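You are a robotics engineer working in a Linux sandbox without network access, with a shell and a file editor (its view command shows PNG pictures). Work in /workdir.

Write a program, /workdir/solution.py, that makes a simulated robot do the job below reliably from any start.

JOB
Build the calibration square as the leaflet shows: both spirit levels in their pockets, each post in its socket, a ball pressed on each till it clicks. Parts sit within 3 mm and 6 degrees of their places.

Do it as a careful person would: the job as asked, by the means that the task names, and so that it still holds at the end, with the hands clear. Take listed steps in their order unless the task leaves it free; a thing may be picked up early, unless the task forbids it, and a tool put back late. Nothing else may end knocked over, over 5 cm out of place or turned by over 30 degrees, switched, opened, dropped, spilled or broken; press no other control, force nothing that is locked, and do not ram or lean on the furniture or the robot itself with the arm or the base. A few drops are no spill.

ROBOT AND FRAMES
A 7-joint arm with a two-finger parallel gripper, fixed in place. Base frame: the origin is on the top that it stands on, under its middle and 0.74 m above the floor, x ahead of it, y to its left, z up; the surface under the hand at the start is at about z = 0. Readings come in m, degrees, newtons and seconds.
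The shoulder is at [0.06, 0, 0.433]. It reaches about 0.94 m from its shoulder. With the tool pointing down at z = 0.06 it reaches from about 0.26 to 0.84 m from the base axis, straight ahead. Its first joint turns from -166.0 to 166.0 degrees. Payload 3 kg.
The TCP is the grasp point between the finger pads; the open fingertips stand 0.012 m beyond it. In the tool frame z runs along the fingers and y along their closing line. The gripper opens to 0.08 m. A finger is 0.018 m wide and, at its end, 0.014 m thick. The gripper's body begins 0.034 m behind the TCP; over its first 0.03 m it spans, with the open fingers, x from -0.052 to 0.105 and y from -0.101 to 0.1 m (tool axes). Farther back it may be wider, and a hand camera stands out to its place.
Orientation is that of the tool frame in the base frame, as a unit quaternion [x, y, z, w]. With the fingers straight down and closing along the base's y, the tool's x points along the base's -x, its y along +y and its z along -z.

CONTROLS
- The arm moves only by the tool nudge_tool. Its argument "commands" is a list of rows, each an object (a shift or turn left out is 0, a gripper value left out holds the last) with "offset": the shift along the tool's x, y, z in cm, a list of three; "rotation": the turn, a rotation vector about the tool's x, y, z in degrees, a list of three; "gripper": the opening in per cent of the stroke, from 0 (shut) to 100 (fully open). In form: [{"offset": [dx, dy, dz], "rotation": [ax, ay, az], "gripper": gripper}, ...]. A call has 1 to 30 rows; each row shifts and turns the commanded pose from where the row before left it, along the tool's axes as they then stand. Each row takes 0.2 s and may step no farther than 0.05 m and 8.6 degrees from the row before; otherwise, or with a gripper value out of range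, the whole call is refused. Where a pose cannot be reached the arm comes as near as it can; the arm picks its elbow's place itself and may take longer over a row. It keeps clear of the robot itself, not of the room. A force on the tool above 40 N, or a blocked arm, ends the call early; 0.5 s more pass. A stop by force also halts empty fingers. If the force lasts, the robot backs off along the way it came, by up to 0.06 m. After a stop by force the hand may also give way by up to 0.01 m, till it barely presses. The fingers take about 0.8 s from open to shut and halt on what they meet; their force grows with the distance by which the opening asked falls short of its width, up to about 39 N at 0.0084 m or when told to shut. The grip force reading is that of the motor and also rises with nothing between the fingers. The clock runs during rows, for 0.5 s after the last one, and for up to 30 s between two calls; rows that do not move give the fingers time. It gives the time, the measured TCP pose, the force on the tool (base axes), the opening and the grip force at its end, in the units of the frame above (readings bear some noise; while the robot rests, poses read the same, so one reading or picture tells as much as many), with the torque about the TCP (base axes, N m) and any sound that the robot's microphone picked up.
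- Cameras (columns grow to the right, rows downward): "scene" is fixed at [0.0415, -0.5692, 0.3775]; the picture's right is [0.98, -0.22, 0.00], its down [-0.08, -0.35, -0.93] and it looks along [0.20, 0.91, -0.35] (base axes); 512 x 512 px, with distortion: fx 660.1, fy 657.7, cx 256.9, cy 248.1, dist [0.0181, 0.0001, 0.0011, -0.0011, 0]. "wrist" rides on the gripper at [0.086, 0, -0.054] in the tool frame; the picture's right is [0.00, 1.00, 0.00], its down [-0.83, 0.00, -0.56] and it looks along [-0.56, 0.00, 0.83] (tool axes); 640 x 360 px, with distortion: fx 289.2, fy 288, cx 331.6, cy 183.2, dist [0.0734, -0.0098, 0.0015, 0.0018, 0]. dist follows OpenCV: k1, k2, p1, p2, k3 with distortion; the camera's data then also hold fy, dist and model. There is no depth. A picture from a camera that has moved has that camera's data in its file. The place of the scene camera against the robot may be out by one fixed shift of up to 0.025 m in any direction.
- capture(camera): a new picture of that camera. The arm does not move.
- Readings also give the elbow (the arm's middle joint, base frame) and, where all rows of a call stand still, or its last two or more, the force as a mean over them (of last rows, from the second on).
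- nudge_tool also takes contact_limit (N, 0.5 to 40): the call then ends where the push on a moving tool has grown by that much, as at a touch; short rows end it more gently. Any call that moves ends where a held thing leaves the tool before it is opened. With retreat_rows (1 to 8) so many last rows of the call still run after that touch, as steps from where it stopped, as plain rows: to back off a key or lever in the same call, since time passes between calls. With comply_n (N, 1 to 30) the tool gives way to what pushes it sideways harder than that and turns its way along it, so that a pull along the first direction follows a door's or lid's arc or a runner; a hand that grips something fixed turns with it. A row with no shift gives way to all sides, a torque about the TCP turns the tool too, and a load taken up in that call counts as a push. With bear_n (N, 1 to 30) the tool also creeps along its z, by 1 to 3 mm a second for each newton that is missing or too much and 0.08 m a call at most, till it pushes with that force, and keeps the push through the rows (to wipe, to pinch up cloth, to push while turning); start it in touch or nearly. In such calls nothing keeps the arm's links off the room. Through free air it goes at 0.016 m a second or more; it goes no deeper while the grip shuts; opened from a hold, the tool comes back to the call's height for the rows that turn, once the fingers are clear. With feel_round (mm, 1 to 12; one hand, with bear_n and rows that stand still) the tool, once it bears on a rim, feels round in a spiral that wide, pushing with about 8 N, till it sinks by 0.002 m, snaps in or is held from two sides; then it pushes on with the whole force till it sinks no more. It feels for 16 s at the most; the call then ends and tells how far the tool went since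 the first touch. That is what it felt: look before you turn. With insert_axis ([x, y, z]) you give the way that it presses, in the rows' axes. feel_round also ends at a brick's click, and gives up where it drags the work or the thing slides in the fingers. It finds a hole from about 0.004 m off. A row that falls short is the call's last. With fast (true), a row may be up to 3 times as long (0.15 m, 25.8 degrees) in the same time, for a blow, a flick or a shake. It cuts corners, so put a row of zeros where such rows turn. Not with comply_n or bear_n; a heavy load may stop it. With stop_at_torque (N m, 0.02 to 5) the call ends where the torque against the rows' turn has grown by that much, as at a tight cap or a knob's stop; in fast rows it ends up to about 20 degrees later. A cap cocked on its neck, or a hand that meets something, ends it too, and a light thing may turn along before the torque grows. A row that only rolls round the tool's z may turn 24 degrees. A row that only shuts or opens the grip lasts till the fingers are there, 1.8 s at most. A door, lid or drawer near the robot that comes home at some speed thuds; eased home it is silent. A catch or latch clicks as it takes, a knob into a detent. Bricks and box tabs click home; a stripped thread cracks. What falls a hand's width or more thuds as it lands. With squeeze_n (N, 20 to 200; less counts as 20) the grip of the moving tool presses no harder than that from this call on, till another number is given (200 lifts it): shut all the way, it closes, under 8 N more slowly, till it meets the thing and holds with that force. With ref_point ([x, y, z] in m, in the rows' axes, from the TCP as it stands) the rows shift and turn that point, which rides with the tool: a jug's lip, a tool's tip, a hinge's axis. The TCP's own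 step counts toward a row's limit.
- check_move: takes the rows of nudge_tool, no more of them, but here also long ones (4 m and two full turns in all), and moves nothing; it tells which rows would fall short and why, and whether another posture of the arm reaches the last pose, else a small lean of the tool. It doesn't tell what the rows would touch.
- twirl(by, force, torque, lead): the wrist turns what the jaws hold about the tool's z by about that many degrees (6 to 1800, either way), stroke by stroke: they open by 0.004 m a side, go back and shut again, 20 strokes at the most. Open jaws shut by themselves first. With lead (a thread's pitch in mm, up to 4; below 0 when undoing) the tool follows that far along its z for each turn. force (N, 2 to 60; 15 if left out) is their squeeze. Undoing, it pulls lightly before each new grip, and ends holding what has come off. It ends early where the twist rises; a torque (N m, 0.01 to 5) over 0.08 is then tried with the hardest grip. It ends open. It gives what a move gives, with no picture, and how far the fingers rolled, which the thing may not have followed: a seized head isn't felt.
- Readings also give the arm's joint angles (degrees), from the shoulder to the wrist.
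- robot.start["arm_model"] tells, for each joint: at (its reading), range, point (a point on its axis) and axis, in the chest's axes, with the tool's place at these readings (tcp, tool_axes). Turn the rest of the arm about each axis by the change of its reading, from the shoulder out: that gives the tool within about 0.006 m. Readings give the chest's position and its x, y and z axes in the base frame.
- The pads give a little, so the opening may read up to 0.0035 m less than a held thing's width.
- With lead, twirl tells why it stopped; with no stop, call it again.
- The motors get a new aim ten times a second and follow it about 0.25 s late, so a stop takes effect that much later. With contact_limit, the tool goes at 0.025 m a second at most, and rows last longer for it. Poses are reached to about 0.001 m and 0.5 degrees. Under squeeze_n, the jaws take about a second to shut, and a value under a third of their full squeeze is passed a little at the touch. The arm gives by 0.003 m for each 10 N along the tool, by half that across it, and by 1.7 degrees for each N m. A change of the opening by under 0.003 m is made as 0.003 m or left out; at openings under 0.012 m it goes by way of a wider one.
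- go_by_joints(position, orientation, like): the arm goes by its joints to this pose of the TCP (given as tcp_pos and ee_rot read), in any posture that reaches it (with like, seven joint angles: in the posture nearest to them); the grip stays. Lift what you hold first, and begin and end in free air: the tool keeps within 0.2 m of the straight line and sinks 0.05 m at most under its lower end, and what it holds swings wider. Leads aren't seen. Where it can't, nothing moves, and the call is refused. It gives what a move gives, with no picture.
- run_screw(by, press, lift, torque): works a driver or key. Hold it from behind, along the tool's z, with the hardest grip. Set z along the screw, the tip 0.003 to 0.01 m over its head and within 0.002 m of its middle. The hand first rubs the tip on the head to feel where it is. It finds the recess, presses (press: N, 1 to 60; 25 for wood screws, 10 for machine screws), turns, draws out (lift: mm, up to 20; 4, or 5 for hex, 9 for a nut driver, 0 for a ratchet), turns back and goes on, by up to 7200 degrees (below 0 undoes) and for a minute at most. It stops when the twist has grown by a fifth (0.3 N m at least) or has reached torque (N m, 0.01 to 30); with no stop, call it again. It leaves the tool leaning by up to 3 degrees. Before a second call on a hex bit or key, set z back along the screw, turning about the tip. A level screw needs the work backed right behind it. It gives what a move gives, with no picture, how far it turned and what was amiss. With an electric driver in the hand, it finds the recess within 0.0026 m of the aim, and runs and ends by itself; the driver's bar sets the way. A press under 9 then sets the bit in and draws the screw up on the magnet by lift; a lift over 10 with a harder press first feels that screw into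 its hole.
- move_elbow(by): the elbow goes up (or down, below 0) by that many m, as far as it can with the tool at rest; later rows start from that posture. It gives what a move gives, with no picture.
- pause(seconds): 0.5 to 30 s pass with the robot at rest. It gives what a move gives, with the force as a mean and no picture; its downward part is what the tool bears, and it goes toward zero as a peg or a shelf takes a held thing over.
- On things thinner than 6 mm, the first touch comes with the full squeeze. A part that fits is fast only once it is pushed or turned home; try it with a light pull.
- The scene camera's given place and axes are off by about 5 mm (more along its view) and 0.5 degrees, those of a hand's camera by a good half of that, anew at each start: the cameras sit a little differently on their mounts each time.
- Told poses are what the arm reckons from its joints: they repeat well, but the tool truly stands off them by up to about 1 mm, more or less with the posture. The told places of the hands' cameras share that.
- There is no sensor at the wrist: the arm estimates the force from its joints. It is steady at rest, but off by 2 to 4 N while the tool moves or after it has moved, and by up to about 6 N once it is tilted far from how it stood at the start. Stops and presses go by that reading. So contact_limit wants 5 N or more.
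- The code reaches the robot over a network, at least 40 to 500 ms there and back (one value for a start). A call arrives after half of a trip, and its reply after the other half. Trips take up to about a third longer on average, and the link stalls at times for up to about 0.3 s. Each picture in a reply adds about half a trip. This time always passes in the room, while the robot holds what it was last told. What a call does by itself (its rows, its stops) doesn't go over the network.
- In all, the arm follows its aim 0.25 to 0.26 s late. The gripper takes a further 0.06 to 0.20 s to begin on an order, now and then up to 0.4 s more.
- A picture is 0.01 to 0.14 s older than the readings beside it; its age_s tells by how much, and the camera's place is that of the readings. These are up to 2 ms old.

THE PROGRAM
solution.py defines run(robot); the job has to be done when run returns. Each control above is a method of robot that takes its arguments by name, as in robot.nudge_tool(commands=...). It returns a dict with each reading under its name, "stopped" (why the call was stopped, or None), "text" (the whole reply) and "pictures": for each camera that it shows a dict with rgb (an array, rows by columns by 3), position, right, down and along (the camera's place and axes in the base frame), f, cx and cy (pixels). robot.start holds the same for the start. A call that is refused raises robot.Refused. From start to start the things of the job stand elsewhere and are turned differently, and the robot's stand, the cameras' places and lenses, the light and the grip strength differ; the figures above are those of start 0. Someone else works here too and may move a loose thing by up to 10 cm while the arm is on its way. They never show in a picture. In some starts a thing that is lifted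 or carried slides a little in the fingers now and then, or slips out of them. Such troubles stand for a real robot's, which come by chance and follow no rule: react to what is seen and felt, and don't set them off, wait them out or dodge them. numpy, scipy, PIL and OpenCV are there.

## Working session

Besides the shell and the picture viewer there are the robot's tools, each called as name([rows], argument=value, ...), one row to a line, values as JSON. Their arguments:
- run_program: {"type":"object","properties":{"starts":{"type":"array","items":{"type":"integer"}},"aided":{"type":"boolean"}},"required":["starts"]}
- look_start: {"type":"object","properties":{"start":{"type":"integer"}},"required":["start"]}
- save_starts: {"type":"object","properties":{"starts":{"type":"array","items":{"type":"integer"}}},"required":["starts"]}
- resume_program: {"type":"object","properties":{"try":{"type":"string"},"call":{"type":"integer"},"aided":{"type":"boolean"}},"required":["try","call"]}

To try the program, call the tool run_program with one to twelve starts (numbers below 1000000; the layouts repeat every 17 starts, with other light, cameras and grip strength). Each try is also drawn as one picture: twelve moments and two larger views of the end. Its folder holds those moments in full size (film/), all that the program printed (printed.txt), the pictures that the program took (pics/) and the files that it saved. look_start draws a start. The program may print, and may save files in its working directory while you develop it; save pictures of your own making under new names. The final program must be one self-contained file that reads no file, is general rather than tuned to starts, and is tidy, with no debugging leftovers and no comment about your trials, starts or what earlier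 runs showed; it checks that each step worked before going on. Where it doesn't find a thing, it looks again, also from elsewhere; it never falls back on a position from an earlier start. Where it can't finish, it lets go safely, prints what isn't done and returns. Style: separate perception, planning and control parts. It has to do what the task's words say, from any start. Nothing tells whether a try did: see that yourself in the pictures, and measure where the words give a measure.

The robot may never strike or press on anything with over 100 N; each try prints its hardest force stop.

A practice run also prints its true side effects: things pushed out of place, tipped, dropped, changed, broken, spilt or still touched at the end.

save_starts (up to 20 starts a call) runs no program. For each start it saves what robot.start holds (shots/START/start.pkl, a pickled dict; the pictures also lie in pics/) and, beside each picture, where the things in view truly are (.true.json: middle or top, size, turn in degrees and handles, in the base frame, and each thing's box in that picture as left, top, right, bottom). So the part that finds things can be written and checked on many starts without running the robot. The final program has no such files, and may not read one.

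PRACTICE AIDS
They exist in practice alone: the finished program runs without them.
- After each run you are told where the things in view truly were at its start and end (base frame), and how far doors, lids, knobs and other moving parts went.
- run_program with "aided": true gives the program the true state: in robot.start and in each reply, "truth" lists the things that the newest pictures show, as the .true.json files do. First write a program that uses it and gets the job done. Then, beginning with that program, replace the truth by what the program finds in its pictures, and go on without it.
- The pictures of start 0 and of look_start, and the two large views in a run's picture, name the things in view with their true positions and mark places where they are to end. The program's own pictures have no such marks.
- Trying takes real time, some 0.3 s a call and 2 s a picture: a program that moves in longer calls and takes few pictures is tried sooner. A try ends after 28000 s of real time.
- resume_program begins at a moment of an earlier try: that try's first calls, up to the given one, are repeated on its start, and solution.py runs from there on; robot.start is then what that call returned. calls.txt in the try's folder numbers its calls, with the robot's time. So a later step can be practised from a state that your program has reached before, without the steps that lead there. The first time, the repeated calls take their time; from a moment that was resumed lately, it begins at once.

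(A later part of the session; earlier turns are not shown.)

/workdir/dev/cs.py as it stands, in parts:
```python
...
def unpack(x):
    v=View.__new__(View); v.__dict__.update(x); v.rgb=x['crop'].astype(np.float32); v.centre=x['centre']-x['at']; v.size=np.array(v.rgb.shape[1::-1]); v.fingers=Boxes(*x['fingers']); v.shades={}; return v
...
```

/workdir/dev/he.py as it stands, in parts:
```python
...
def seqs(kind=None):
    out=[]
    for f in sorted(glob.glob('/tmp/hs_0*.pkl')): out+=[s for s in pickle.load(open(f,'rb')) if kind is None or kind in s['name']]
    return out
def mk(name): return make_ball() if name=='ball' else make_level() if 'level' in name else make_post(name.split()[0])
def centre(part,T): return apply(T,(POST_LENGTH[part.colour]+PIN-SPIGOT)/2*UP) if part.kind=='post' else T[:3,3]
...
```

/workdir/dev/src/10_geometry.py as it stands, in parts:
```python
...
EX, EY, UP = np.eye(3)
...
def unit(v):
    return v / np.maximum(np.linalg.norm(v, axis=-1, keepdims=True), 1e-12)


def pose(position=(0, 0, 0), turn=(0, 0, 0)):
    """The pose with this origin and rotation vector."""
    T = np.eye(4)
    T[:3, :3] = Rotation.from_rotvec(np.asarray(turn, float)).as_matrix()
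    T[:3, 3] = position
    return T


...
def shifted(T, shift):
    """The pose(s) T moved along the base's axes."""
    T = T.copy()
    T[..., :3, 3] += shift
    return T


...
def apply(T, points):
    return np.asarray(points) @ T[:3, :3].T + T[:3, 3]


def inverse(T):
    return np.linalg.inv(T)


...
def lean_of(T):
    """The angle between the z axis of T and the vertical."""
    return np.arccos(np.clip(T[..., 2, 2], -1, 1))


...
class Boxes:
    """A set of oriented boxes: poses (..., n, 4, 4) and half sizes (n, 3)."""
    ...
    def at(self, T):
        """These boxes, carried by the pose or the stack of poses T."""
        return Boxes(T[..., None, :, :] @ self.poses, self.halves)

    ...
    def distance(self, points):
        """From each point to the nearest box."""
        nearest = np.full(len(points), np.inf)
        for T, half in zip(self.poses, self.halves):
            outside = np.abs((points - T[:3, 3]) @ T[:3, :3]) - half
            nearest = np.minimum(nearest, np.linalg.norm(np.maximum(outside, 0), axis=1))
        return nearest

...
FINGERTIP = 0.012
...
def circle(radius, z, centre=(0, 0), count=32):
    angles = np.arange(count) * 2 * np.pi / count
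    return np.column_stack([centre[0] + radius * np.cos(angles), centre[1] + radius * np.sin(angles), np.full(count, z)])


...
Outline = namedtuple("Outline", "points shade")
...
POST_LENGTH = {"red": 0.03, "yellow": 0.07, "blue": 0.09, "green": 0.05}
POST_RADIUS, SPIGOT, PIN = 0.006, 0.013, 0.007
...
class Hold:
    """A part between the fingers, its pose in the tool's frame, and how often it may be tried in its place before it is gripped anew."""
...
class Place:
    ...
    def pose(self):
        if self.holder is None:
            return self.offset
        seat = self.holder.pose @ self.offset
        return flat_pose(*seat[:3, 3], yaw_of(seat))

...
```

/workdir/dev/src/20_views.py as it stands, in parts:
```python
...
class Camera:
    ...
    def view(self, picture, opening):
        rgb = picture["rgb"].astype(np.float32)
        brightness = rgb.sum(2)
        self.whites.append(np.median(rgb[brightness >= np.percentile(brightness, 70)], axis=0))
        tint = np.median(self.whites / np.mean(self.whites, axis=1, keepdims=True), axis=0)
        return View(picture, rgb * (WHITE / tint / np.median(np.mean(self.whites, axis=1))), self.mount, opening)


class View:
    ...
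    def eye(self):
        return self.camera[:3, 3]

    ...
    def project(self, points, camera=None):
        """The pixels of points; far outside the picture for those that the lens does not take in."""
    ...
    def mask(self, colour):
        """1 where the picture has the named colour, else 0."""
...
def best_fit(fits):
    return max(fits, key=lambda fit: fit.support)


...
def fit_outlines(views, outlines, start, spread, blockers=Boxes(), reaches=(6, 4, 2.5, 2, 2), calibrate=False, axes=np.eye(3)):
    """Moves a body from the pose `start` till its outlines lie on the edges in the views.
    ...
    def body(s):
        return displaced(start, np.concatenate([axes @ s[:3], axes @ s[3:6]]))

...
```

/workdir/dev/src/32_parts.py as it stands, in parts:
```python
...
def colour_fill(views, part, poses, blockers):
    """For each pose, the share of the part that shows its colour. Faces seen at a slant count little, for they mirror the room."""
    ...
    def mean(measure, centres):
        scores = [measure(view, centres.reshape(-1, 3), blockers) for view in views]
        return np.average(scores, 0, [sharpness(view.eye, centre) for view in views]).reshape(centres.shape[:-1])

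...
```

```bash
cd /workdir/dev; cat > he2.py <<'EOF'
from he import *
S=seqs()
for s in S:
    part=mk(s['name']); prev=None
    for l in s['looks']:
        t=l['truth']
        if not t: continue
        tool=l['view']['tool']; c=(np.array(t['centre'])-tool[:3,3])@tool[:3,:3]*1e3
        ax=2 if part.kind!='level' else 2
        dl=t['tilt']-np.degrees(lean_of(tool@s['offset']))
        ref=centre(part,s['offset'])*1e3 if prev is None else prev[0]
        if np.linalg.norm(c-ref)>(6.5 if prev is None else 3.2) or abs(dl-(0 if prev is None else prev[1]))>3.5 and part.kind!='ball':
            print(s['run'],s['name'],l['call'],'first' if prev is None else '','moved',(c-ref).round(1),'g',(-UP@tool[:3,:3]).round(2),'lean %.0f -> true %d'%(t['tilt']-dl,t['tilt']),'centre',ref.round(0))
        prev=(c,dl)
EOF
OMP_NUM_THREADS=1 python he2.py
```

```text
020_start15 ball 238  moved [-2.4 -0.3  2.4] g [-0.08  0.    1.  ] lean 4 -> true 5 centre [ 2. -0.  3.]
020_start2 spirit level 280 first moved [ 0.8 -0.5  1.2] g [-0. -0.  1.] lean 180 -> true 90 centre [ 0. -0.  6.]
020_start35 green post 573 first moved [-7.  -1.7 20.3] g [-0.14  0.01  0.99] lean 89 -> true 48 centre [14.  0. 10.]
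020_start5 green post 227  moved [-0.5  0.5  3.8] g [-0.14  0.    0.99] lean 82 -> true 75 centre [-15.  -1.   9.]
021_start35 ball 226  moved [-0.2  0.3  3.5] g [-0.28 -0.    0.96] lean 1 -> true 0 centre [ 0. -1.  6.]
021_start5 yellow post 136 first moved [ 5.8  0.1 13.3] g [0.24 0.   0.97] lean 2 -> true 1 centre [ 6. -0. 32.]
022_start50 spirit level 77 first moved [-2.2 -0.4  3.4] g [-0.53 -0.01  0.85] lean 35 -> true 2 centre [-3. -1.  9.]
022_start50 spirit level 85  moved [-0.3  0.9 -0.1] g [0.26 0.   0.97] lean 12 -> true 45 centre [-5. -1. 12.]
022_start50 spirit level 96  moved [-0.3 -1.   0.4] g [-0.21 -0.    0.98] lean 15 -> true 18 centre [-5. -0. 11.]
022_start50 spirit level 112  moved [ 0.5  1.  -0.3] g [0.26 0.   0.97] lean 12 -> true 45 centre [-6. -1. 12.]
022_start50 spirit level 123  moved [-0.1 -0.4 -0.1] g [-0.21 -0.    0.98] lean 15 -> true 18 centre [-5. -1. 12.]
022_start50 spirit level 141  moved [1.  0.2 0.8] g [0.26 0.   0.97] lean 12 -> true 45 centre [-6. -1. 11.]
023_start2 green post 239 first moved [-3.4  0.5 14.5] g [-0.26  0.    0.97] lean 0 -> true 3 centre [-4. -0. 15.]
023_start2 green post 248  moved [0.2 0.5 0.5] g [-0.3   0.    0.95] lean 2 -> true 0 centre [-8.  0. 29.]
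023_start35 ball 457  moved [-1.  -0.6 -5.9] g [-0.21 -0.    0.98] lean 12 -> true 59 centre [-1.  1.  5.]
023_start5 yellow post 258  moved [6.  0.3 9.3] g [0.24 0.   0.97] lean 1 -> true 0 centre [ 7. -0. 30.]
023_start5 yellow post 371 first moved [ 8.2 -0.1 -7.8] g [-0.16  0.01  0.99] lean 1 -> true 1 centre [-5.  0. 22.]
```

```bash
cd /workdir/dev; cat > he3.py <<'EOF'
# loose fits from the true start: how far do they wander, for different outline sets?
from he import *
from multiprocessing import Pool
def outl(part,eye,mode):
    rod_,spigot,pin=part.outlines; L=POST_LENGTH[part.colour]
    if mode[0]=='a': rod_=rod_._replace(shade='any')
    if mode[1]=='0': return [rod_]
    if mode[1]=='1': return [rod_,spigot,pin]
    if eye[2]>L: return [pin,Outline(circle(POST_RADIUS,L),'any'),rod_,spigot]
    if eye[2]<0: return [spigot,Outline(circle(POST_RADIUS,0),'any'),rod_,pin]
    return [rod_,spigot,pin]
MODES=['c0','a0','c1','a1','c2','a2']
BAD={('020_start35',573),('021_start5',136),('023_start2',239),('023_start5',243),('023_start5',371),('020_start5',227),('020_start5',230)}
def one(s):
    part=mk(s['name']); out=[]
    for l in s['looks'][:4:2]:
        v=unpack(l['view']); T=v.tool@s['offset']; closing=v.tool[:3,1]
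        if abs(T[:3,2]@closing)>.5: return []
        ahead=unit(np.cross(closing,T[:3,2])); axes=np.column_stack([ahead,closing,np.cross(ahead,closing)]); r=[]
        for m in MODES:
            o=outl(part,apply(inverse(T),v.eye),m)
            f=fit_outlines([v],o,T,[.003,.001,.005,.02,.08,0],reaches=(6,4,2.5,2),axes=axes)
            g=fit_outlines([v],o,T,[.0004,.001,.0004,.02,.015,0],reaches=(6,4,2.5,2),axes=axes)
            d=(f.pose[:3,3]-T[:3,3])@axes*1e3
            r.append([d[0],d[2],np.degrees(np.arccos(min(1,f.pose[:3,2]@T[:3,2]))),f.support,g.support])
        out.append((s['run'],s['name'],l['call'],np.array(r)))
    return out
if __name__=='__main__':
    S=[s for s in seqs('post') if not any((s['run'],l['call']) in BAD for l in s['looks'])]
    R=sum(Pool(2).map(one,S),[]); pickle.dump(R,open('/tmp/he3.pkl','wb'))
    for col in POST_LENGTH:
        A=np.array([r[3] for r in R if col in r[1]]); print(col,len(A))
        for k,m in enumerate(MODES): print('  ',m,'mean',A[:,k,:2].mean(0).round(1),'p90',np.percentile(np.abs(A[:,k,:3]),90,axis=0).round(1),'max',np.abs(A[:,k,:3]).max(0).round(1),'sup tight p5,50 %.2f %.2f'%tuple(np.percentile(A[:,k,4],[5,50])),'gain p95,max %.2f %.2f'%tuple(np.percentile(A[:,k,3]-A[:,k,4],[95,100])))
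EOF
time OMP_NUM_THREADS=1 python he3.py
```

```text
red 64
   c0 mean [ 1. -1.] p90 [1.6 2.  2.3] max [2.2 3.4 4.3] sup tight p5,50 0.69 0.83 gain p95,max 0.10 0.55
   a0 mean [ 0.4 -0.3] p90 [1.1 1.1 1.6] max [4.1 2.2 3.3] sup tight p5,50 0.74 0.88 gain p95,max 0.04 0.13
   c1 mean [ 1.3 -1.4] p90 [2.1 2.3 1.6] max [2.3 3.7 4.3] sup tight p5,50 0.71 0.88 gain p95,max 0.06 0.30
   a1 mean [ 0.8 -0.6] p90 [1.5 1.5 1.4] max [4.6 3.6 1.8] sup tight p5,50 0.77 0.91 gain p95,max 0.07 0.09
   c2 mean [ 1.6 -1.8] p90 [2.4 2.9 2.2] max [3.1 4.2 3.1] sup tight p5,50 0.68 0.82 gain p95,max 0.11 0.13
   a2 mean [ 1.4 -1.6] p90 [2.4 2.7 2.1] max [3.1 3.8 2.6] sup tight p5,50 0.68 0.82 gain p95,max 0.11 0.13
yellow 81
   c0 mean [ 1.6 -2.6] p90 [3.2 6.2 3.4] max [4.  9.2 4.2] sup tight p5,50 0.65 0.91 gain p95,max 0.28 0.53
   a0 mean [0.2 0. ] p90 [1.6 1.6 1.5] max [2.1 3.3 2.3] sup tight p5,50 0.78 0.93 gain p95,max 0.07 0.22
   c1 mean [ 1.6 -2.9] p90 [3.1 7.5 3.6] max [3.8 9.6 4.7] sup tight p5,50 0.65 0.84 gain p95,max 0.28 0.45
   a1 mean [0.  0.1] p90 [1.3 1.5 1.3] max [2.  3.3 1.9] sup tight p5,50 0.76 0.92 gain p95,max 0.06 0.13
   c2 mean [ 0.6 -1. ] p90 [2.5 4.  3.2] max [7.8 4.7 5.8] sup tight p5,50 0.65 0.80 gain p95,max 0.10 0.12
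   a2 mean [ 0.2 -0.4] p90 [1.8 3.  1.9] max [3.  4.8 6.7] sup tight p5,50 0.76 0.89 gain p95,max 0.08 0.14
blue 62
   c0 mean [ 0.6 -1.3] p90 [1.4 2.6 2.3] max [2.5 3.8 3.8] sup tight p5,50 0.92 0.98 gain p95,max 0.04 0.06
   a0 mean [ 0.2 -0.5] p90 [0.8 1.1 1.4] max [1.2 2.2 3.6] sup tight p5,50 0.91 0.98 gain p95,max 0.02 0.04
   c1 mean [ 0.7 -1.5] p90 [1.5 2.8 1.9] max [2.2 3.4 3.1] sup tight p5,50 0.90 0.97 gain p95,max 0.03 0.07
   a1 mean [ 0.2 -0.4] p90 [0.7 0.9 1.3] max [1.7 2.1 1.7] sup tight p5,50 0.91 0.97 gain p95,max 0.01 0.04
   c2 mean [-0.1 -0.1] p90 [1.6 2.4 1.9] max [2.6 4.4 2.4] sup tight p5,50 0.80 0.90 gain p95,max 0.08 0.14
   a2 mean [-0.  -0.1] p90 [1.5 2.7 1.5] max [1.8 3.5 2.2] sup tight p5,50 0.84 0.91 gain p95,max 0.08 0.13
green 93
   c0 mean [ 0.5 -0.6] p90 [1.8 1.8 1.4] max [2.8 2.9 2.5] sup tight p5,50 0.73 0.88 gain p95,max 0.04 0.17
   a0 mean [ 0.3 -0.2] p90 [1.1 1.3 1.4] max [1.8 2.1 1.7] sup tight p5,50 0.77 0.92 gain p95,max 0.04 0.09
   c1 mean [ 0.5 -0.8] p90 [2.2 2.1 1.6] max [3.3 3.1 3.8] sup tight p5,50 0.65 0.87 gain p95,max 0.06 0.14
   a1 mean [ 0.1 -0.2] p90 [1.2 1.3 1.8] max [2.9 2.2 4.8] sup tight p5,50 0.69 0.91 gain p95,max 0.04 0.13
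   c2 mean [ 0.5 -0.7] p90 [1.9 2.8 2.2] max [3.3 3.3 4.3] sup tight p5,50 0.71 0.86 gain p95,max 0.14 0.20
   a2 mean [ 0.3 -0.4] p90 [1.9 2.8 2.3] max [2.4 3.6 4.2] sup tight p5,50 0.74 0.88 gain p95,max 0.14 0.19
real	0m36.204s
user	1m8.701s
sys	0m0.257s
```

```bash
cd /workdir/dev; cat > he4.py <<'EOF'
# fit_hold under synthetic slides of the prior
from he import *
from multiprocessing import Pool
import importlib
BAD={('020_start35',573),('021_start5',136),('023_start2',239),('023_start5',243),('023_start5',371),('020_start5',227),('020_start5',230),('022_start50',77),('020_start40',82),('022_start51',83),('020_start2',280),('020_start0',71),('023_start35',457),('020_start15',238),('021_start35',226),('020_start38',199),('021_start43',307),('022_start47',333)}
if os.path.exists('new_hold.py') and 'old' not in sys.argv: exec(open('new_hold.py').read())
def tip(part,T): return apply(T,-SPIGOT*UP) if part.kind=='post' else T[:3,3]
def one(a):
    k,s=a; part=mk(s['name']); out=[]; rng=np.random.default_rng(k)
    for l in s['looks'][:4:2]:
        v=unpack(l['view']); T=v.tool@s['offset']; closing=v.tool[:3,1]
        for mode in('still','slid'):
            P=T
            if mode=='slid':
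                lying=part.kind!='ball' and abs(T[2,2 if part.kind=='post' else 0])<.7
                d=rng.uniform(.006,.015) if part.kind=='post' and not lying else rng.uniform(.002,.006)
                ang=np.radians(rng.uniform(0,30)) if lying and np.linalg.norm((centre(part,T)-v.tool[:3,3])[:2])>.005 else np.radians(rng.normal(0,1.5))
                c=v.tool[:3,3]; P=max((pose(c,sg*ang*closing)@shifted(T,-c) for sg in(1,-1)),key=lambda P:centre(part,P)[2])
                P=shifted(P,d*UP+rng.normal(0,.001)*np.cross(UP,closing))
            t0=time.process_time(); f=fit_hold(v,Hold(part,inverse(v.tool)@P)); dt=time.process_time()-t0
            G=v.tool@f.pose if f.support>.3 else P; e=(tip(part,G)-tip(part,T))*1e3
            ax=0 if part.kind=='level' else 2
            out.append((s['run'],s['name'],l['call'],mode,np.array([abs(e@np.cross(UP,closing)),abs(e[2]),np.degrees(np.arccos(min(1,G[:3,ax]@T[:3,ax]))),f.support,dt])))
    return out
if __name__=='__main__':
    S=[s for s in seqs(sys.argv[1]) if not any((s['run'],l['call']) in BAD for l in s['looks'])][::int(sys.argv[2])]
    R=sum(Pool(2).map(one,list(enumerate(S))),[]); pickle.dump(R,open('/tmp/he4.pkl','wb'))
    for mode in('still','slid'):
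        A=np.array([r[4] for r in R if r[3]==mode]); bad=(A[:,:3]>(2.5,4,5)).any(1)
        print(mode,len(A),'p50',np.percentile(A[:,:3],50,axis=0).round(1),'p95',np.percentile(A[:,:3],95,axis=0).round(1),'bad',bad.sum(),'cpu %.2f'%A[:,4].mean())
        if 'v' in sys.argv:
            for r,b in zip([r for r in R if r[3]==mode],bad):
                if b: print('   ',*r[:3],r[4][:4].round(2))
EOF
cat > new_hold.py <<'EOF'
def slipped_poses(view, hold):
    """Poses that a held part may have come to: slid down, swung down round the grip, or shifted along its length."""
    part, start, grip, closing = hold.part, view.tool @ hold.offset, view.tool[:3, 3], view.tool[:3, 1]
    down = unit((UP @ closing) * closing - UP)
    if part.kind == "ball":
        return [shifted(start, drop * down) for drop in np.arange(0, FINGERTIP, 0.003)]
    swings = [pose(grip, angle * closing) @ shifted(start, -grip) for angle in np.radians(np.arange(-48, 49, 6))]
    height = [apply(T, part.body.poses[0, :3, 3])[2] for T in [start] + swings]
    poses = [shifted(T, drop * down) for T, z in zip(swings, height[1:]) if z < height[0] + 0.0003 for drop in np.arange(0, 0.022, 0.003)]
    length = start[:3, 0 if part.kind == "level" else 2]
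    poses += [shifted(start, shift * length) for shift in np.arange(-0.012, 0.013, 0.003) if abs(length @ closing) < 0.5]
    poses = [T for T in poses if part.body.at(T).distance(grip[None])[0] < 0.008]
    return [poses[k] for k in np.argsort(-colour_fill([view], part, poses, Boxes()))[:NBEST]] if poses else [start]

NBEST=int(os.environ.get('NB',10)); GAIN=float(os.environ.get('GAIN',.1))
def fit_hold(view, hold):
    part, start, closing = hold.part, view.tool @ hold.offset, view.tool[:3, 1]
    outlines = [outline._replace(shade="any") for outline in part.outlines] if part.kind != "ball" else part.outlines
    def fit_from(T, loose, turn, reaches):
        return fit_outlines([view], outlines, T, [loose, 0.001, loose, 0.02, turn, 0.02], reaches=reaches, axes=view.tool[:3, :3])
    fit = fit_from(start, 0.0004, 0.015, (6, 4, 2.5, 2))
    if fit.support < 1-GAIN:
        moved = best_fit(fit_from(T, 0.002, 0.06, (8, 5, 3, 2)) for T in slipped_poses(view, hold))
        fit = moved if moved.support > fit.support + GAIN else fit
    return fit._replace(pose=inverse(view.tool) @ fit.pose)
EOF
export OMP_NUM_THREADS=1; time python he4.py post 1 old; time python he4.py post 1 v
```

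```text
still 300 p50 [0.2 0.1 0.6] p95 [0.5 2.1 2.8] bad 13 cpu 0.13
slid 300 p50 [1.1 2.1 1.9] p95 [ 4.6 14.6 15.5] bad 125 cpu 0.22
still 300 p50 [0.2 0.1 0.6] p95 [0.7 0.5 1.4] bad 1 cpu 0.09
    020_start5 green post 560 [1.55 7.43 7.6  0.87]
slid 300 p50 [1.1 1.9 1.3] p95 [12.6 12.7 28.5] bad 124 cpu 0.22
    020_start0 red post 157 [17.31  2.6  41.8   0.48]
    020_start0 yellow post 182 [4.06 5.73 0.76 0.95]
    020_start0 yellow post 188 [3.67 4.43 2.03 0.89]
    020_start15 red post 114 [ 7.61  2.3  21.96  0.83]
    020_start15 red post 120 [10.25 10.09 18.81  0.77]
    020_start15 green post 187 [5.91 6.63 7.3  0.63]
    020_start2 red post 324 [18.57  5.94 40.04  0.68]
    020_start2 red post 329 [10.4   1.22 33.54  0.58]
    020_start2 green post 392 [10.98  9.29 18.65  0.7 ]
    020_start35 red post 80 [ 8.71  2.42 21.14  0.63]
    020_start35 yellow post 122 [3.21 4.98 3.11 0.8 ]
    020_start35 yellow post 142 [12.59 32.53 26.5   0.62]
    020_start35 yellow post 148 [4.51 1.34 3.18 0.63]
    020_start35 yellow post 212 [0.34 4.15 2.72 0.69]
    020_start35 yellow post 217 [ 3.11 10.01  5.58  0.69]
    020_start35 yellow post 242 [14.65 37.26 37.93  0.55]
    020_start35 yellow post 247 [ 3.46 15.68  9.83  0.65]
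    020_start35 yellow post 272 [17.22 43.17 31.    0.62]
    020_start35 yellow post 277 [20.75 49.13 39.45  0.59]
    020_start35 yellow post 302 [ 3.05 10.81  5.99  0.75]
    020_start35 yellow post 337 [15.27 40.82 28.55  0.55]
    020_start35 yellow post 382 [0.33 9.32 6.74 0.69]
    020_start35 yellow post 387 [ 0.79 11.28  8.59  0.65]
    020_start35 blue post 436 [3.33 4.5  1.13 0.98]
    020_start35 green post 458 [ 9.92  7.96 18.39  0.7 ]
    020_start35 green post 483 [ 2.98 18.69 16.31  0.55]
    020_start35 green post 514 [2.91 7.66 4.99 0.66]
    020_start37 yellow post 143 [4.97 7.68 7.56 0.84]
    020_start37 yellow post 150 [ 4.06 12.73  3.5   0.74]
    020_start37 green post 193 [3.64 7.57 0.98 0.86]
    020_start37 green post 199 [ 6.68  7.78 11.37  0.68]
    020_start38 red post 85 [11.57  2.74 28.97  0.68]
    020_start38 red post 90 [ 8.68  0.17 25.62  0.81]
    020_start38 green post 160 [3.08 3.52 1.17 0.79]
    020_start40 red post 105 [18.32  4.09 41.67  0.52]
    020_start40 red post 110 [2.98 5.49 1.9  0.62]
    020_start40 blue post 158 [3.02 4.21 0.   0.92]
    020_start5 yellow post 130 [8.68 6.37 6.31 0.91]
    020_start5 blue post 149 [2.31 4.5  0.5  1.  ]
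    020_start5 green post 172 [17.36  9.71 28.3   0.62]
    020_start5 green post 201 [ 1.57 16.82 22.19  0.51]
    020_start5 green post 284 [0.2  9.29 9.43 0.76]
    020_start5 green post 289 [ 3.05  9.96 12.99  0.67]
    020_start5 green post 336 [0.87 4.71 5.07 0.66]
    020_start5 green post 412 [ 3.73 15.07 17.3   0.8 ]
    020_start5 green post 437 [0.99 7.27 9.39 0.8 ]
    020_start5 green post 442 [ 8.69 18.02 24.84  0.6 ]
    020_start5 green post 468 [0.18 4.09 3.32 0.8 ]
    020_start5 green post 526 [ 0.94 27.75 25.08  0.53]
    021_start35 red post 80 [17.42  2.05 41.47  0.51]
    021_start35 red post 85 [ 9.7   3.39 21.1   0.68]
    021_start35 yellow post 107 [4.34 3.72 2.74 0.91]
    021_start35 green post 146 [3.37 5.   0.74 0.87]
    021_start35 green post 151 [4.88 4.97 6.56 0.78]
    021_start40 yellow post 145 [5.35 5.15 1.95 0.85]
    021_start40 blue post 168 [4.09 4.57 1.17 0.98]
    021_start40 green post 185 [10.23  5.04 23.32  0.62]
    021_start41 red post 114 [14.28  6.77 27.5   0.7 ]
    021_start41 blue post 161 [2.31 4.15 2.04 0.96]
    021_start41 blue post 166 [3.85 7.49 1.83 1.  ]
    021_start42 red post 116 [0.07 3.36 6.56 0.79]
    021_start42 yellow post 140 [0.56 5.07 1.57 1.  ]
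    021_start42 yellow post 146 [0.68 5.11 1.66 1.  ]
    021_start42 blue post 170 [2.47 6.51 0.86 1.  ]
    021_start43 red post 92 [ 7.87  0.17 25.07  0.69]
    021_start43 yellow post 118 [3.79 3.77 1.51 0.9 ]
    021_start43 blue post 164 [5.31 9.02 1.21 0.87]
    021_start43 green post 187 [17.97 10.03 35.66  0.65]
    021_start44 red post 83 [ 8.86  2.94 20.7   0.72]
    021_start44 green post 153 [11.22 12.69 21.33  0.69]
    021_start45 blue post 138 [3.83 8.66 1.88 0.96]
    021_start45 green post 156 [ 2.66  1.43 10.68  0.78]
    021_start5 green post 237 [6.94 6.29 5.05 0.82]
    022_start46 red post 92 [2.72 2.95 1.63 0.72]
    022_start46 red post 104 [ 4.46  0.01 15.79  0.62]
    022_start46 yellow post 124 [3.99 5.75 1.27 1.  ]
    022_start46 green post 202 [2.9  3.04 1.24 1.  ]
    022_start46 green post 212 [10.49  5.89 16.49  0.76]
    022_start47 yellow post 166 [ 1.05 11.26  1.45  0.82]
    022_start47 yellow post 173 [3.75 7.33 0.   0.97]
    022_start48 yellow post 146 [3.12 5.96 1.01 1.  ]
    022_start48 blue post 176 [2.96 3.17 1.9  0.96]
    022_start48 green post 201 [13.49 14.8  25.31  0.61]
    022_start49 red post 104 [ 9.77  5.8  20.59  0.82]
    022_start49 red post 115 [ 8.68  2.35 23.76  0.71]
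    022_start49 yellow post 154 [ 3.02 13.18  3.14  0.82]
    022_start50 blue post 314 [4.15 6.49 0.66 0.97]
    022_start50 blue post 325 [3.85 4.82 2.16 0.92]
    022_start50 green post 342 [ 8.77  6.13 18.64  0.62]
    022_start51 red post 118 [3.07 2.96 2.48 0.86]
    022_start51 blue post 169 [ 2.57 10.89  2.12  0.79]
    022_start51 green post 199 [ 6.15  3.63 11.99  0.86]
    022_start51 green post 211 [ 9.5   8.02 12.49  0.85]
    022_start52 yellow post 129 [2.37 4.04 0.62 0.94]
    022_start52 blue post 146 [3.21 4.58 1.26 0.92]
    022_start52 green post 173 [2.68 3.17 2.83 0.77]
    022_start52 green post 186 [4.15 3.47 7.72 0.8 ]
    022_start53 red post 192 [ 7.05  1.5  31.54  0.65]
    022_start53 green post 273 [4.35 4.09 9.16 0.67]
    022_start53 green post 285 [3.07 3.21 2.92 0.77]
    023_start16 yellow post 142 [6.07 5.63 5.39 0.8 ]
    023_start16 green post 233 [ 8.01  6.47 12.77  0.62]
    023_start2 red post 157 [18.15  3.59 47.87  0.44]
    023_start2 red post 166 [21.21  1.74 46.46  0.64]
    023_start2 blue post 222 [1.51 7.54 1.09 0.75]
    023_start35 blue post 149 [4.28 1.14 3.41 0.87]
    023_start35 green post 189 [11.7  10.89 19.57  0.51]
    023_start38 red post 144 [10.12  3.36 23.83  0.74]
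    023_start38 yellow post 162 [3.62 8.35 3.49 0.83]
    023_start38 green post 232 [ 7.06  3.68 13.94  0.77]
    023_start42 red post 101 [ 2.96  1.15 14.5   0.52]
    023_start42 red post 115 [ 6.96  2.89 18.28  0.57]
    023_start42 yellow post 191 [1.38 7.88 1.97 0.98]
    023_start42 yellow post 233 [ 1.28 21.15 14.09  0.84]
    023_start42 green post 343 [3.42 7.51 3.25 0.62]
    023_start43 red post 97 [10.63  1.97 28.47  0.71]
    023_start43 yellow post 140 [3.39 3.21 2.39 0.87]
    023_start43 blue post 174 [2.75 4.37 1.15 0.98]
    023_start43 green post 193 [ 7.98  5.7  13.56  0.7 ]
    023_start44 blue post 246 [4.22 7.53 1.59 0.92]
    023_start5 yellow post 410 [13.53  8.75 28.69  0.71]
    023_start5 blue post 450 [4.75 7.88 2.53 0.93]
    023_start5 green post 468 [0.86 7.97 0.   0.54]
    023_start5 green post 480 [12.33  7.82 20.35  0.7 ]
real	0m56.482s
user	1m46.338s
sys	0m0.348s

real	0m49.579s
user	1m34.384s
sys	0m0.244s
```

```bash
cd /workdir/dev; cat > new_hold.py <<'EOF'
E=lambda k,d: float(os.environ.get(k,d))
def colour_cover(view, part, poses):
    """For each pose, how many more pixels of the part's colour than of others its outline covers, as a share of the best."""
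    sums = np.cumsum(view.mask(part.colour) - E('B',.3), axis=1)
    covers = []
    for T in poses:
        ring = cv2.convexHull(view.project(apply(T, part.outlines[0].points)).astype(np.float32))[:, 0]
        shape = cv2.fillConvexPoly(np.zeros(sums.shape, np.uint8), np.round(8 * ring).astype(np.int32), 1, shift=3)
        covers.append(cv2.mean(view.mask(part.colour), shape)[0] * cv2.countNonZero(shape) - E('B',.3) * cv2.countNonZero(shape))
    return np.array(covers)

def slipped_poses(view, hold):
    """Poses that a held part may have come to: slid down, swung down round the grip, or shifted along its length."""
    part, start, grip, closing = hold.part, view.tool @ hold.offset, view.tool[:3, 3], view.tool[:3, 1]
    down = unit((UP @ closing) * closing - UP)
    if part.kind == "ball":
        return [shifted(start, drop * down) for drop in np.arange(0, FINGERTIP, 0.003)]
    length = start[:3, 0 if part.kind == "level" else 2]
    lever = np.cross(apply(start, part.body.poses[0, :3, 3]) - grip, down) @ closing
    angles = np.sign(lever) * np.radians(np.arange(0, 49, 3)) if abs(length @ down) < 0.9 else [0]
    swings = [pose(grip, angle * closing) @ shifted(start, -grip) for angle in angles]
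    poses = [shifted(T, drop * down) for T in swings for drop in np.arange(0, 0.022, 0.002)]
    poses = [T for T in poses if part.body.at(T).distance(grip[None])[0] < 0.008]
    return [poses[k] for k in np.argsort(-colour_cover(view, part, poses))[:int(E('NB',6))]] if poses else [start]

def fit_hold(view, hold):
    part, start, closing = hold.part, view.tool @ hold.offset, view.tool[:3, 1]
    outlines = [outline._replace(shade="any") for outline in part.outlines] if part.kind != "ball" else part.outlines
    down = unit((UP @ closing) * closing - UP)
    axes = np.column_stack([np.cross(closing, down), closing, down])
    def fit_from(T, loose, turn, reaches):
        return fit_outlines([view], outlines, T, [0.0004, 0.001, loose, 0.02, turn, 0.02], reaches=reaches, axes=axes)
    fit = fit_from(start, 0.0004, 0.015, (3, 2.5, 2))
    if fit.support < E('SURE',.95):
        fits = [fit] + [fit_from(T, 0.002, 0.03, (5, 3, 2)) for T in slipped_poses(view, hold)]
        merit = np.array([f.support for f in fits])
        if part.kind != "ball":
            cover = colour_cover(view, part, [f.pose for f in fits])
            merit += E('C',1) * cover / max(cover.max(), 200)
        merit[0] += E('GAIN',.1)
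        fit = fits[merit.argmax()]
    return fit._replace(pose=inverse(view.tool) @ fit.pose)
EOF
export OMP_NUM_THREADS=1; time python he4.py post 1;  C=.3 python he4.py post 1;  B=.15 python he4.py post 1; NB=15 python he4.py post 1
```

```text
still 300 p50 [0.2 0.1 0.6] p95 [0.7 0.6 1.4] bad 4 cpu 0.08
slid 300 p50 [0.9 1.2 1. ] p95 [3.4 6.6 3.6] bad 66 cpu 0.11
still 300 p50 [0.2 0.1 0.6] p95 [0.7 0.6 1.4] bad 3 cpu 0.08
slid 300 p50 [0.9 1.2 1. ] p95 [3.4 6.9 3.5] bad 67 cpu 0.11
still 300 p50 [0.2 0.1 0.6] p95 [0.7 0.6 1.4] bad 3 cpu 0.09
slid 300 p50 [0.9 1.2 0.9] p95 [3.4 5.6 3. ] bad 62 cpu 0.12
still 300 p50 [0.2 0.1 0.6] p95 [0.7 0.6 1.4] bad 4 cpu 0.15
slid 300 p50 [0.9 1.2 1. ] p95 [3.4 6.  3.4] bad 65 cpu 0.22
real	0m31.516s
user	0m58.951s
sys	0m0.348s
```

```bash
cd /workdir/dev; sed -i 's/>(2.5,4,5)/>(3.5,6,6)/' he4.py; export OMP_NUM_THREADS=1; B=.15 python he4.py post 1 v;  B=.15 SURE=1.1 python he4.py post 1; B=.15 SURE=1.1 GAIN=.05 python he4.py post 1;
```

```text
still 300 p50 [0.2 0.1 0.6] p95 [0.7 0.6 1.4] bad 1 cpu 0.09
    020_start5 green post 560 [1.85 5.95 6.86 0.88]
slid 300 p50 [0.9 1.2 0.9] p95 [3.4 5.6 3. ] bad 20 cpu 0.13
    020_start15 blue post 165 [6.66 1.2  3.24 0.84]
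    020_start35 yellow post 122 [6.22 9.11 4.7  0.77]
    020_start35 blue post 441 [4.12 6.2  0.61 0.92]
    020_start38 yellow post 115 [2.34 8.11 0.   0.84]
    020_start5 green post 560 [1.83 6.62 7.31 0.9 ]
    021_start44 green post 159 [3.54 4.28 1.01 0.95]
    021_start45 blue post 138 [3.82 8.65 1.76 0.93]
    022_start50 blue post 314 [4.25 6.25 0.81 0.96]
    022_start52 blue post 146 [1.41 6.69 1.61 0.82]
    023_start16 blue post 216 [ 2.82 11.35  2.15  0.78]
    023_start2 blue post 213 [5.88 8.73 3.22 0.94]
    023_start2 blue post 222 [1.49 7.55 1.07 0.76]
    023_start35 blue post 149 [4.73 0.43 2.84 0.86]
    023_start42 yellow post 153 [6.35 0.64 4.98 0.52]
    023_start42 yellow post 180 [ 3.48 14.09 10.32  0.82]
    023_start42 yellow post 233 [ 1.27 21.15 14.06  0.84]
    023_start42 yellow post 258 [ 1.42 22.14 15.4   0.92]
    023_start43 yellow post 126 [4.56 6.04 3.51 0.86]
    023_start43 blue post 174 [3.62 6.02 1.8  0.98]
    023_start5 yellow post 410 [0.9  5.02 7.67 0.9 ]
still 300 p50 [0.2 0.1 0.6] p95 [0.7 0.6 1.4] bad 1 cpu 0.13
slid 300 p50 [0.9 1.2 0.9] p95 [3.4 5.6 3. ] bad 20 cpu 0.13
still 300 p50 [0.2 0.1 0.6] p95 [0.7 1.  1.5] bad 2 cpu 0.13
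slid 300 p50 [0.9 1.2 0.9] p95 [3.4 5.3 2.9] bad 16 cpu 0.12
```

```bash
cd /workdir/dev; cat > new_hold.py <<'EOF'
E=lambda k,d: float(os.environ.get(k,d))
def colour_cover(view, part, poses):
    """For each pose, how many pixels of the part's colour its outline covers, less a share of all that it covers."""
    mask, covers = view.mask(part.colour), []
    for T in poses:
        ring = cv2.convexHull(view.project(apply(T, part.outlines[0].points)).astype(np.float32))
        shape = cv2.fillConvexPoly(np.zeros(mask.shape, np.uint8), np.round(8 * ring).astype(np.int32), 1, shift=3)
        covers.append((cv2.mean(mask, shape)[0] - E('B',.15)) * cv2.countNonZero(shape))
    return np.array(covers)


def slipped_poses(view, hold, down):
    """The likeliest poses that a held part may have come to: slid, swung down round the grip, or shifted along its length."""
    part, start, grip, closing = hold.part, view.tool @ hold.offset, view.tool[:3, 3], view.tool[:3, 1]
    if part.kind == "ball":
        return [shifted(start, drop * down) for drop in np.arange(-0.006, FINGERTIP, 0.003)]
    poses, swings, length = [], [start], start[:3, 0 if part.kind == "level" else 2]
    if abs(length @ down) < 0.9 and abs(length @ closing) < 0.5:
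        lever = np.cross(apply(start, part.body.poses[0, :3, 3]) - grip, down) @ closing
        swings = [pose(grip, np.copysign(angle, lever) * closing) @ shifted(start, -grip) for angle in np.radians(np.arange(0, 49, 3))]
        poses = [shifted(start, shift * length) for shift in np.arange(-0.012, 0.013, 0.002)]
    poses += [shifted(T, drop * down) for T in swings for drop in np.arange(-0.008, 0.022, 0.002)]
    poses = [T for T in poses if part.body.at(T).distance(grip[None])[0] < 0.008]
    return [poses[k] for k in np.argsort(-colour_cover(view, part, poses))[:int(E('NB',6))]]


def fit_hold(view, hold):
    """How a part now sits between the fingers, and the support for that. It is taken to have stayed put unless it plainly has not."""
    part, closing = hold.part, view.tool[:3, 1]
    outlines = part.outlines if part.kind == "ball" or E('LIME',0) else sharp(part.outlines)
    down = unit((UP @ closing) * closing - UP)
    axes = np.column_stack([np.cross(closing, down), closing, down])
    fits = [fit_outlines([view], outlines, view.tool @ hold.offset, [0.0004, 0.001, 0.0004, 0.02, 0.015, 0.02], reaches=(3, 2.5, 2), axes=axes)]
    fits += [fit_outlines([view], outlines, T, [0.0004, 0.001, 0.002, 0.02, 0.03, 0.02], reaches=(5, 3, 2), axes=axes)
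             for T in slipped_poses(view, hold, down)]
    merit = np.array([fit.support + E('GAIN',.08) * (fit is fits[0]) for fit in fits])
    if part.kind != "ball":
        cover = colour_cover(view, part, [fit.pose for fit in fits])
        merit += cover / max(cover.max(), 200)
    return fits[merit.argmax()]._replace(pose=inverse(view.tool) @ fits[merit.argmax()].pose)

def sharp(outlines):
    return [outline._replace(shade="any") for outline in outlines]
EOF
sed -i 's/bad=(A\[:,:3\]>(3.5,6,6))/bad=(A[:,:3]>{"post":(3.5,6,6),"level":(1.5,2.5,6),"ball":(1.5,2.5,99)}[sys.argv[1]])/' he4.py
export OMP_NUM_THREADS=1; python he4.py post 1; echo level; python he4.py level 1 old;  python he4.py level 1 v; LIME=1 python he4.py level 1; echo ball; python he4.py ball 1 old; python he4.py ball 1 v
```

```text
still 300 p50 [0.2 0.1 0.6] p95 [0.7 0.6 1.4] bad 2 cpu 0.14
slid 300 p50 [0.9 1.2 0.9] p95 [3.4 5.4 3. ] bad 17 cpu 0.13
level
still 170 p50 [0.1 0.1 0.4] p95 [0.4 0.7 1.2] bad 0 cpu 0.02
slid 170 p50 [0.7 0.8 0.7] p95 [ 3.1  5.7 15.4] bad 46 cpu 0.16
still 170 p50 [0.1 0.1 0.4] p95 [0.6 0.7 1.3] bad 1 cpu 0.12
    023_start5 spirit level 39 [1.69 1.2  1.06 0.98]
slid 170 p50 [0.8 0.9 0.8] p95 [2.5 4.1 5.2] bad 42 cpu 0.12
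    020_start0 spirit level 140 [2.09 1.66 0.   0.97]
    020_start15 spirit level 39 [2.74 1.81 1.3  1.  ]
    020_start15 spirit level 62 [1.85 4.7  8.53 0.82]
    020_start15 spirit level 67 [1.43 4.98 7.46 0.8 ]
    020_start2 spirit level 75 [2.46 2.2  1.59 1.  ]
    020_start37 spirit level 40 [0.77 4.15 1.07 0.98]
    020_start38 spirit level 39 [2.49 2.86 2.63 1.  ]
    020_start38 spirit level 45 [1.84 2.06 3.05 0.91]
    020_start40 spirit level 58 [1.67 2.74 2.58 0.97]
    020_start5 spirit level 40 [ 0.25  7.48 25.04  0.91]
    020_start5 spirit level 79 [ 0.83  4.05 18.48  1.  ]
    021_start35 spirit level 41 [1.96 1.26 0.78 0.99]
    021_start35 spirit level 63 [1.74 4.79 6.94 0.89]
    021_start40 spirit level 98 [3.64 2.97 1.96 0.96]
    021_start41 spirit level 96 [2.2  1.76 1.83 0.92]
    021_start42 spirit level 69 [1.98 1.39 0.84 1.  ]
    021_start42 spirit level 75 [3.86 2.91 2.15 0.98]
    021_start42 spirit level 93 [1.45 3.91 6.15 1.  ]
    021_start43 spirit level 39 [2.24 3.68 1.78 1.  ]
    021_start43 spirit level 44 [1.31 2.63 0.69 1.  ]
    021_start45 spirit level 45 [1.79 1.82 1.27 0.99]
    021_start45 spirit level 67 [2.55 1.87 1.64 0.99]
    022_start49 spirit level 68 [1.67 0.99 0.   0.96]
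    022_start49 spirit level 86 [5.18 5.98 0.   0.2 ]
    022_start50 spirit level 232 [2.92 2.41 1.16 1.  ]
    022_start52 spirit level 34 [1.64 0.98 0.27 0.98]
    022_start53 spirit level 39 [1.91 2.74 4.   0.99]
    022_start53 spirit level 52 [1.55 1.48 1.19 0.99]
    022_start53 spirit level 69 [2.02 1.7  0.49 0.99]
    022_start53 spirit level 103 [2.61 2.12 1.1  0.99]
    023_start35 spirit level 35 [2.13 1.04 0.78 0.99]
    023_start35 spirit level 68 [2.35 4.56 6.33 0.82]
    023_start38 spirit level 38 [1.7  2.22 0.23 1.  ]
    023_start42 spirit level 70 [1.09 3.18 5.04 1.  ]
    023_start42 spirit level 83 [2.48 4.52 4.71 0.74]
    023_start43 spirit level 40 [1.95 2.77 1.39 0.98]
    023_start43 spirit level 69 [2.37 1.87 1.03 1.  ]
    023_start44 spirit level 105 [3.29 1.8  0.   0.98]
    023_start44 spirit level 138 [1.76 1.2  0.   0.99]
    023_start5 spirit level 39 [ 1.53  6.92 26.55  0.89]
    023_start5 spirit level 127 [1.59 2.8  0.   0.95]
    023_start5 spirit level 154 [1.96 1.46 1.99 0.98]
still 170 p50 [0.1 0.1 0.4] p95 [0.5 0.8 1.2] bad 4 cpu 0.12
slid 170 p50 [0.9 1.  0.8] p95 [3.2 4.3 3.2] bad 53 cpu 0.12
ball
still 257 p50 [0.1 0.1 0.5] p95 [0.3 0.4 5.6] bad 0 cpu 0.05
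slid 257 p50 [0.6 0.6 3.3] p95 [2.  2.1 6.3] bad 35 cpu 0.10
still 257 p50 [0.1 0.1 0.5] p95 [0.3 0.5 1.4] bad 2 cpu 0.11
    021_start35 ball 303 [0.26 5.95 0.68 0.45]
    023_start35 ball 369 [0.57 3.01 1.99 0.71]
slid 257 p50 [0.6 0.6 1.1] p95 [2.  2.2 2.8] bad 32 cpu 0.11
    020_start0 ball 318 [1.62 1.85 2.83 0.83]
    020_start15 ball 209 [1.65 1.95 0.27 0.94]
    020_start15 ball 288 [2.73 2.32 2.75 0.87]
    020_start38 ball 325 [0.75 2.59 3.09 0.88]
    020_start38 ball 524 [1.06 3.28 1.27 0.73]
    020_start38 ball 592 [2.03 1.74 1.66 0.94]
    020_start5 ball 646 [1.81 2.   1.04 0.99]
    021_start35 ball 196 [1.78 0.1  0.6  0.95]
    021_start35 ball 272 [2.41 3.71 2.04 0.72]
    021_start35 ball 303 [1.76 3.15 1.3  0.49]
    021_start35 ball 369 [0.47 4.79 1.61 0.82]
    021_start35 ball 400 [1.95 1.3  0.   0.76]
    021_start42 ball 213 [1.78 0.84 0.   0.91]
    021_start44 ball 196 [1.65 1.03 1.9  0.75]
    021_start44 ball 224 [1.66 1.56 0.   0.62]
    021_start44 ball 250 [1.97 0.25 0.4  0.88]
    021_start45 ball 182 [1.8  1.21 1.18 0.72]
    022_start46 ball 346 [2.39 2.05 1.83 0.92]
    022_start49 ball 245 [2.36 3.02 0.76 0.97]
    022_start49 ball 394 [2.38 3.09 0.   0.95]
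    022_start50 ball 478 [2.28 4.34 0.   0.82]
    022_start53 ball 378 [1.98 1.06 1.6  0.93]
    022_start53 ball 424 [1.52 0.61 0.85 0.82]
    023_start16 ball 354 [1.75 1.49 0.   0.75]
    023_start35 ball 208 [1.92 1.68 1.1  0.86]
    023_start35 ball 318 [1.68 1.46 1.67 0.93]
    023_start35 ball 383 [0.62 2.77 0.69 0.47]
    023_start35 ball 659 [2.18 2.   0.   0.77]
    023_start38 ball 259 [2.02 1.95 0.95 0.88]
    023_start38 ball 292 [2.3  1.6  0.22 0.8 ]
    023_start44 ball 409 [2.4  1.78 0.   0.35]
    023_start5 ball 513 [1.7  0.59 2.49 0.33]
```

```bash
cd /workdir/dev; python - <<'EOF'
s=open('new_hold.py').read()
a=s.index('    fits = [fit_outlines([view], outlines, view.tool @ hold.offset'); b=s.index('    if part.kind != "ball":\n        cover')
s=s[:a]+'''    starts = [view.tool @ hold.offset] + slipped_poses(view, hold, down)
    fits = [fit_outlines([view], outlines, starts[0], [0.0004, 0.001, 0.0004, 0.02, 0.015, 0.02], reaches=(3, 2.5, 2), axes=axes)]
    fits += [fit_outlines([view], outlines, T, [0.0004, 0.001, 0.002, 0.02, 0.03, 0.02], reaches=(5, 3, 2), axes=axes) for T in starts[1:]]
    strain = np.array([(fit.pose - T)[:3] @ np.append(apply(inverse(T), view.tool[:3, 3]), 1) @ axes[:, 0] for fit, T in zip(fits, starts)])
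    merit = np.array([fit.support for fit in fits]) - (strain / E('S',.003)) ** 2
    merit[0] += E('GAIN',.08)
'''+s[b:]
open('new_hold.py','w').write(s)
EOF
export OMP_NUM_THREADS=1; for S in .003 .005; do for k in post level ball; do S=$S python he4.py $k 1; done; done
```

```text
still 300 p50 [0.2 0.1 0.6] p95 [0.6 0.5 1.4] bad 1 cpu 0.14
slid 300 p50 [1.1 1.3 1.1] p95 [3.5 8.7 3.3] bad 36 cpu 0.13
still 170 p50 [0.1 0.1 0.4] p95 [0.5 0.7 1.3] bad 2 cpu 0.11
slid 170 p50 [0.8 0.9 0.8] p95 [2.3 4.1 5.2] bad 40 cpu 0.11
still 257 p50 [0.1 0.1 0.5] p95 [0.3 0.4 1.4] bad 1 cpu 0.11
slid 257 p50 [0.6 0.6 1.1] p95 [2.  2.2 2.8] bad 32 cpu 0.11
still 300 p50 [0.2 0.1 0.6] p95 [0.7 0.5 1.4] bad 1 cpu 0.14
slid 300 p50 [1.  1.1 1. ] p95 [3.5 6.6 3. ] bad 27 cpu 0.13
still 170 p50 [0.1 0.1 0.4] p95 [0.5 0.6 1.3] bad 1 cpu 0.11
slid 170 p50 [0.8 0.9 0.8] p95 [2.3 4.1 5.2] bad 40 cpu 0.11
still 257 p50 [0.1 0.1 0.5] p95 [0.3 0.4 1.4] bad 1 cpu 0.11
slid 257 p50 [0.6 0.6 1.1] p95 [2.  2.2 2.8] bad 33 cpu 0.11
```

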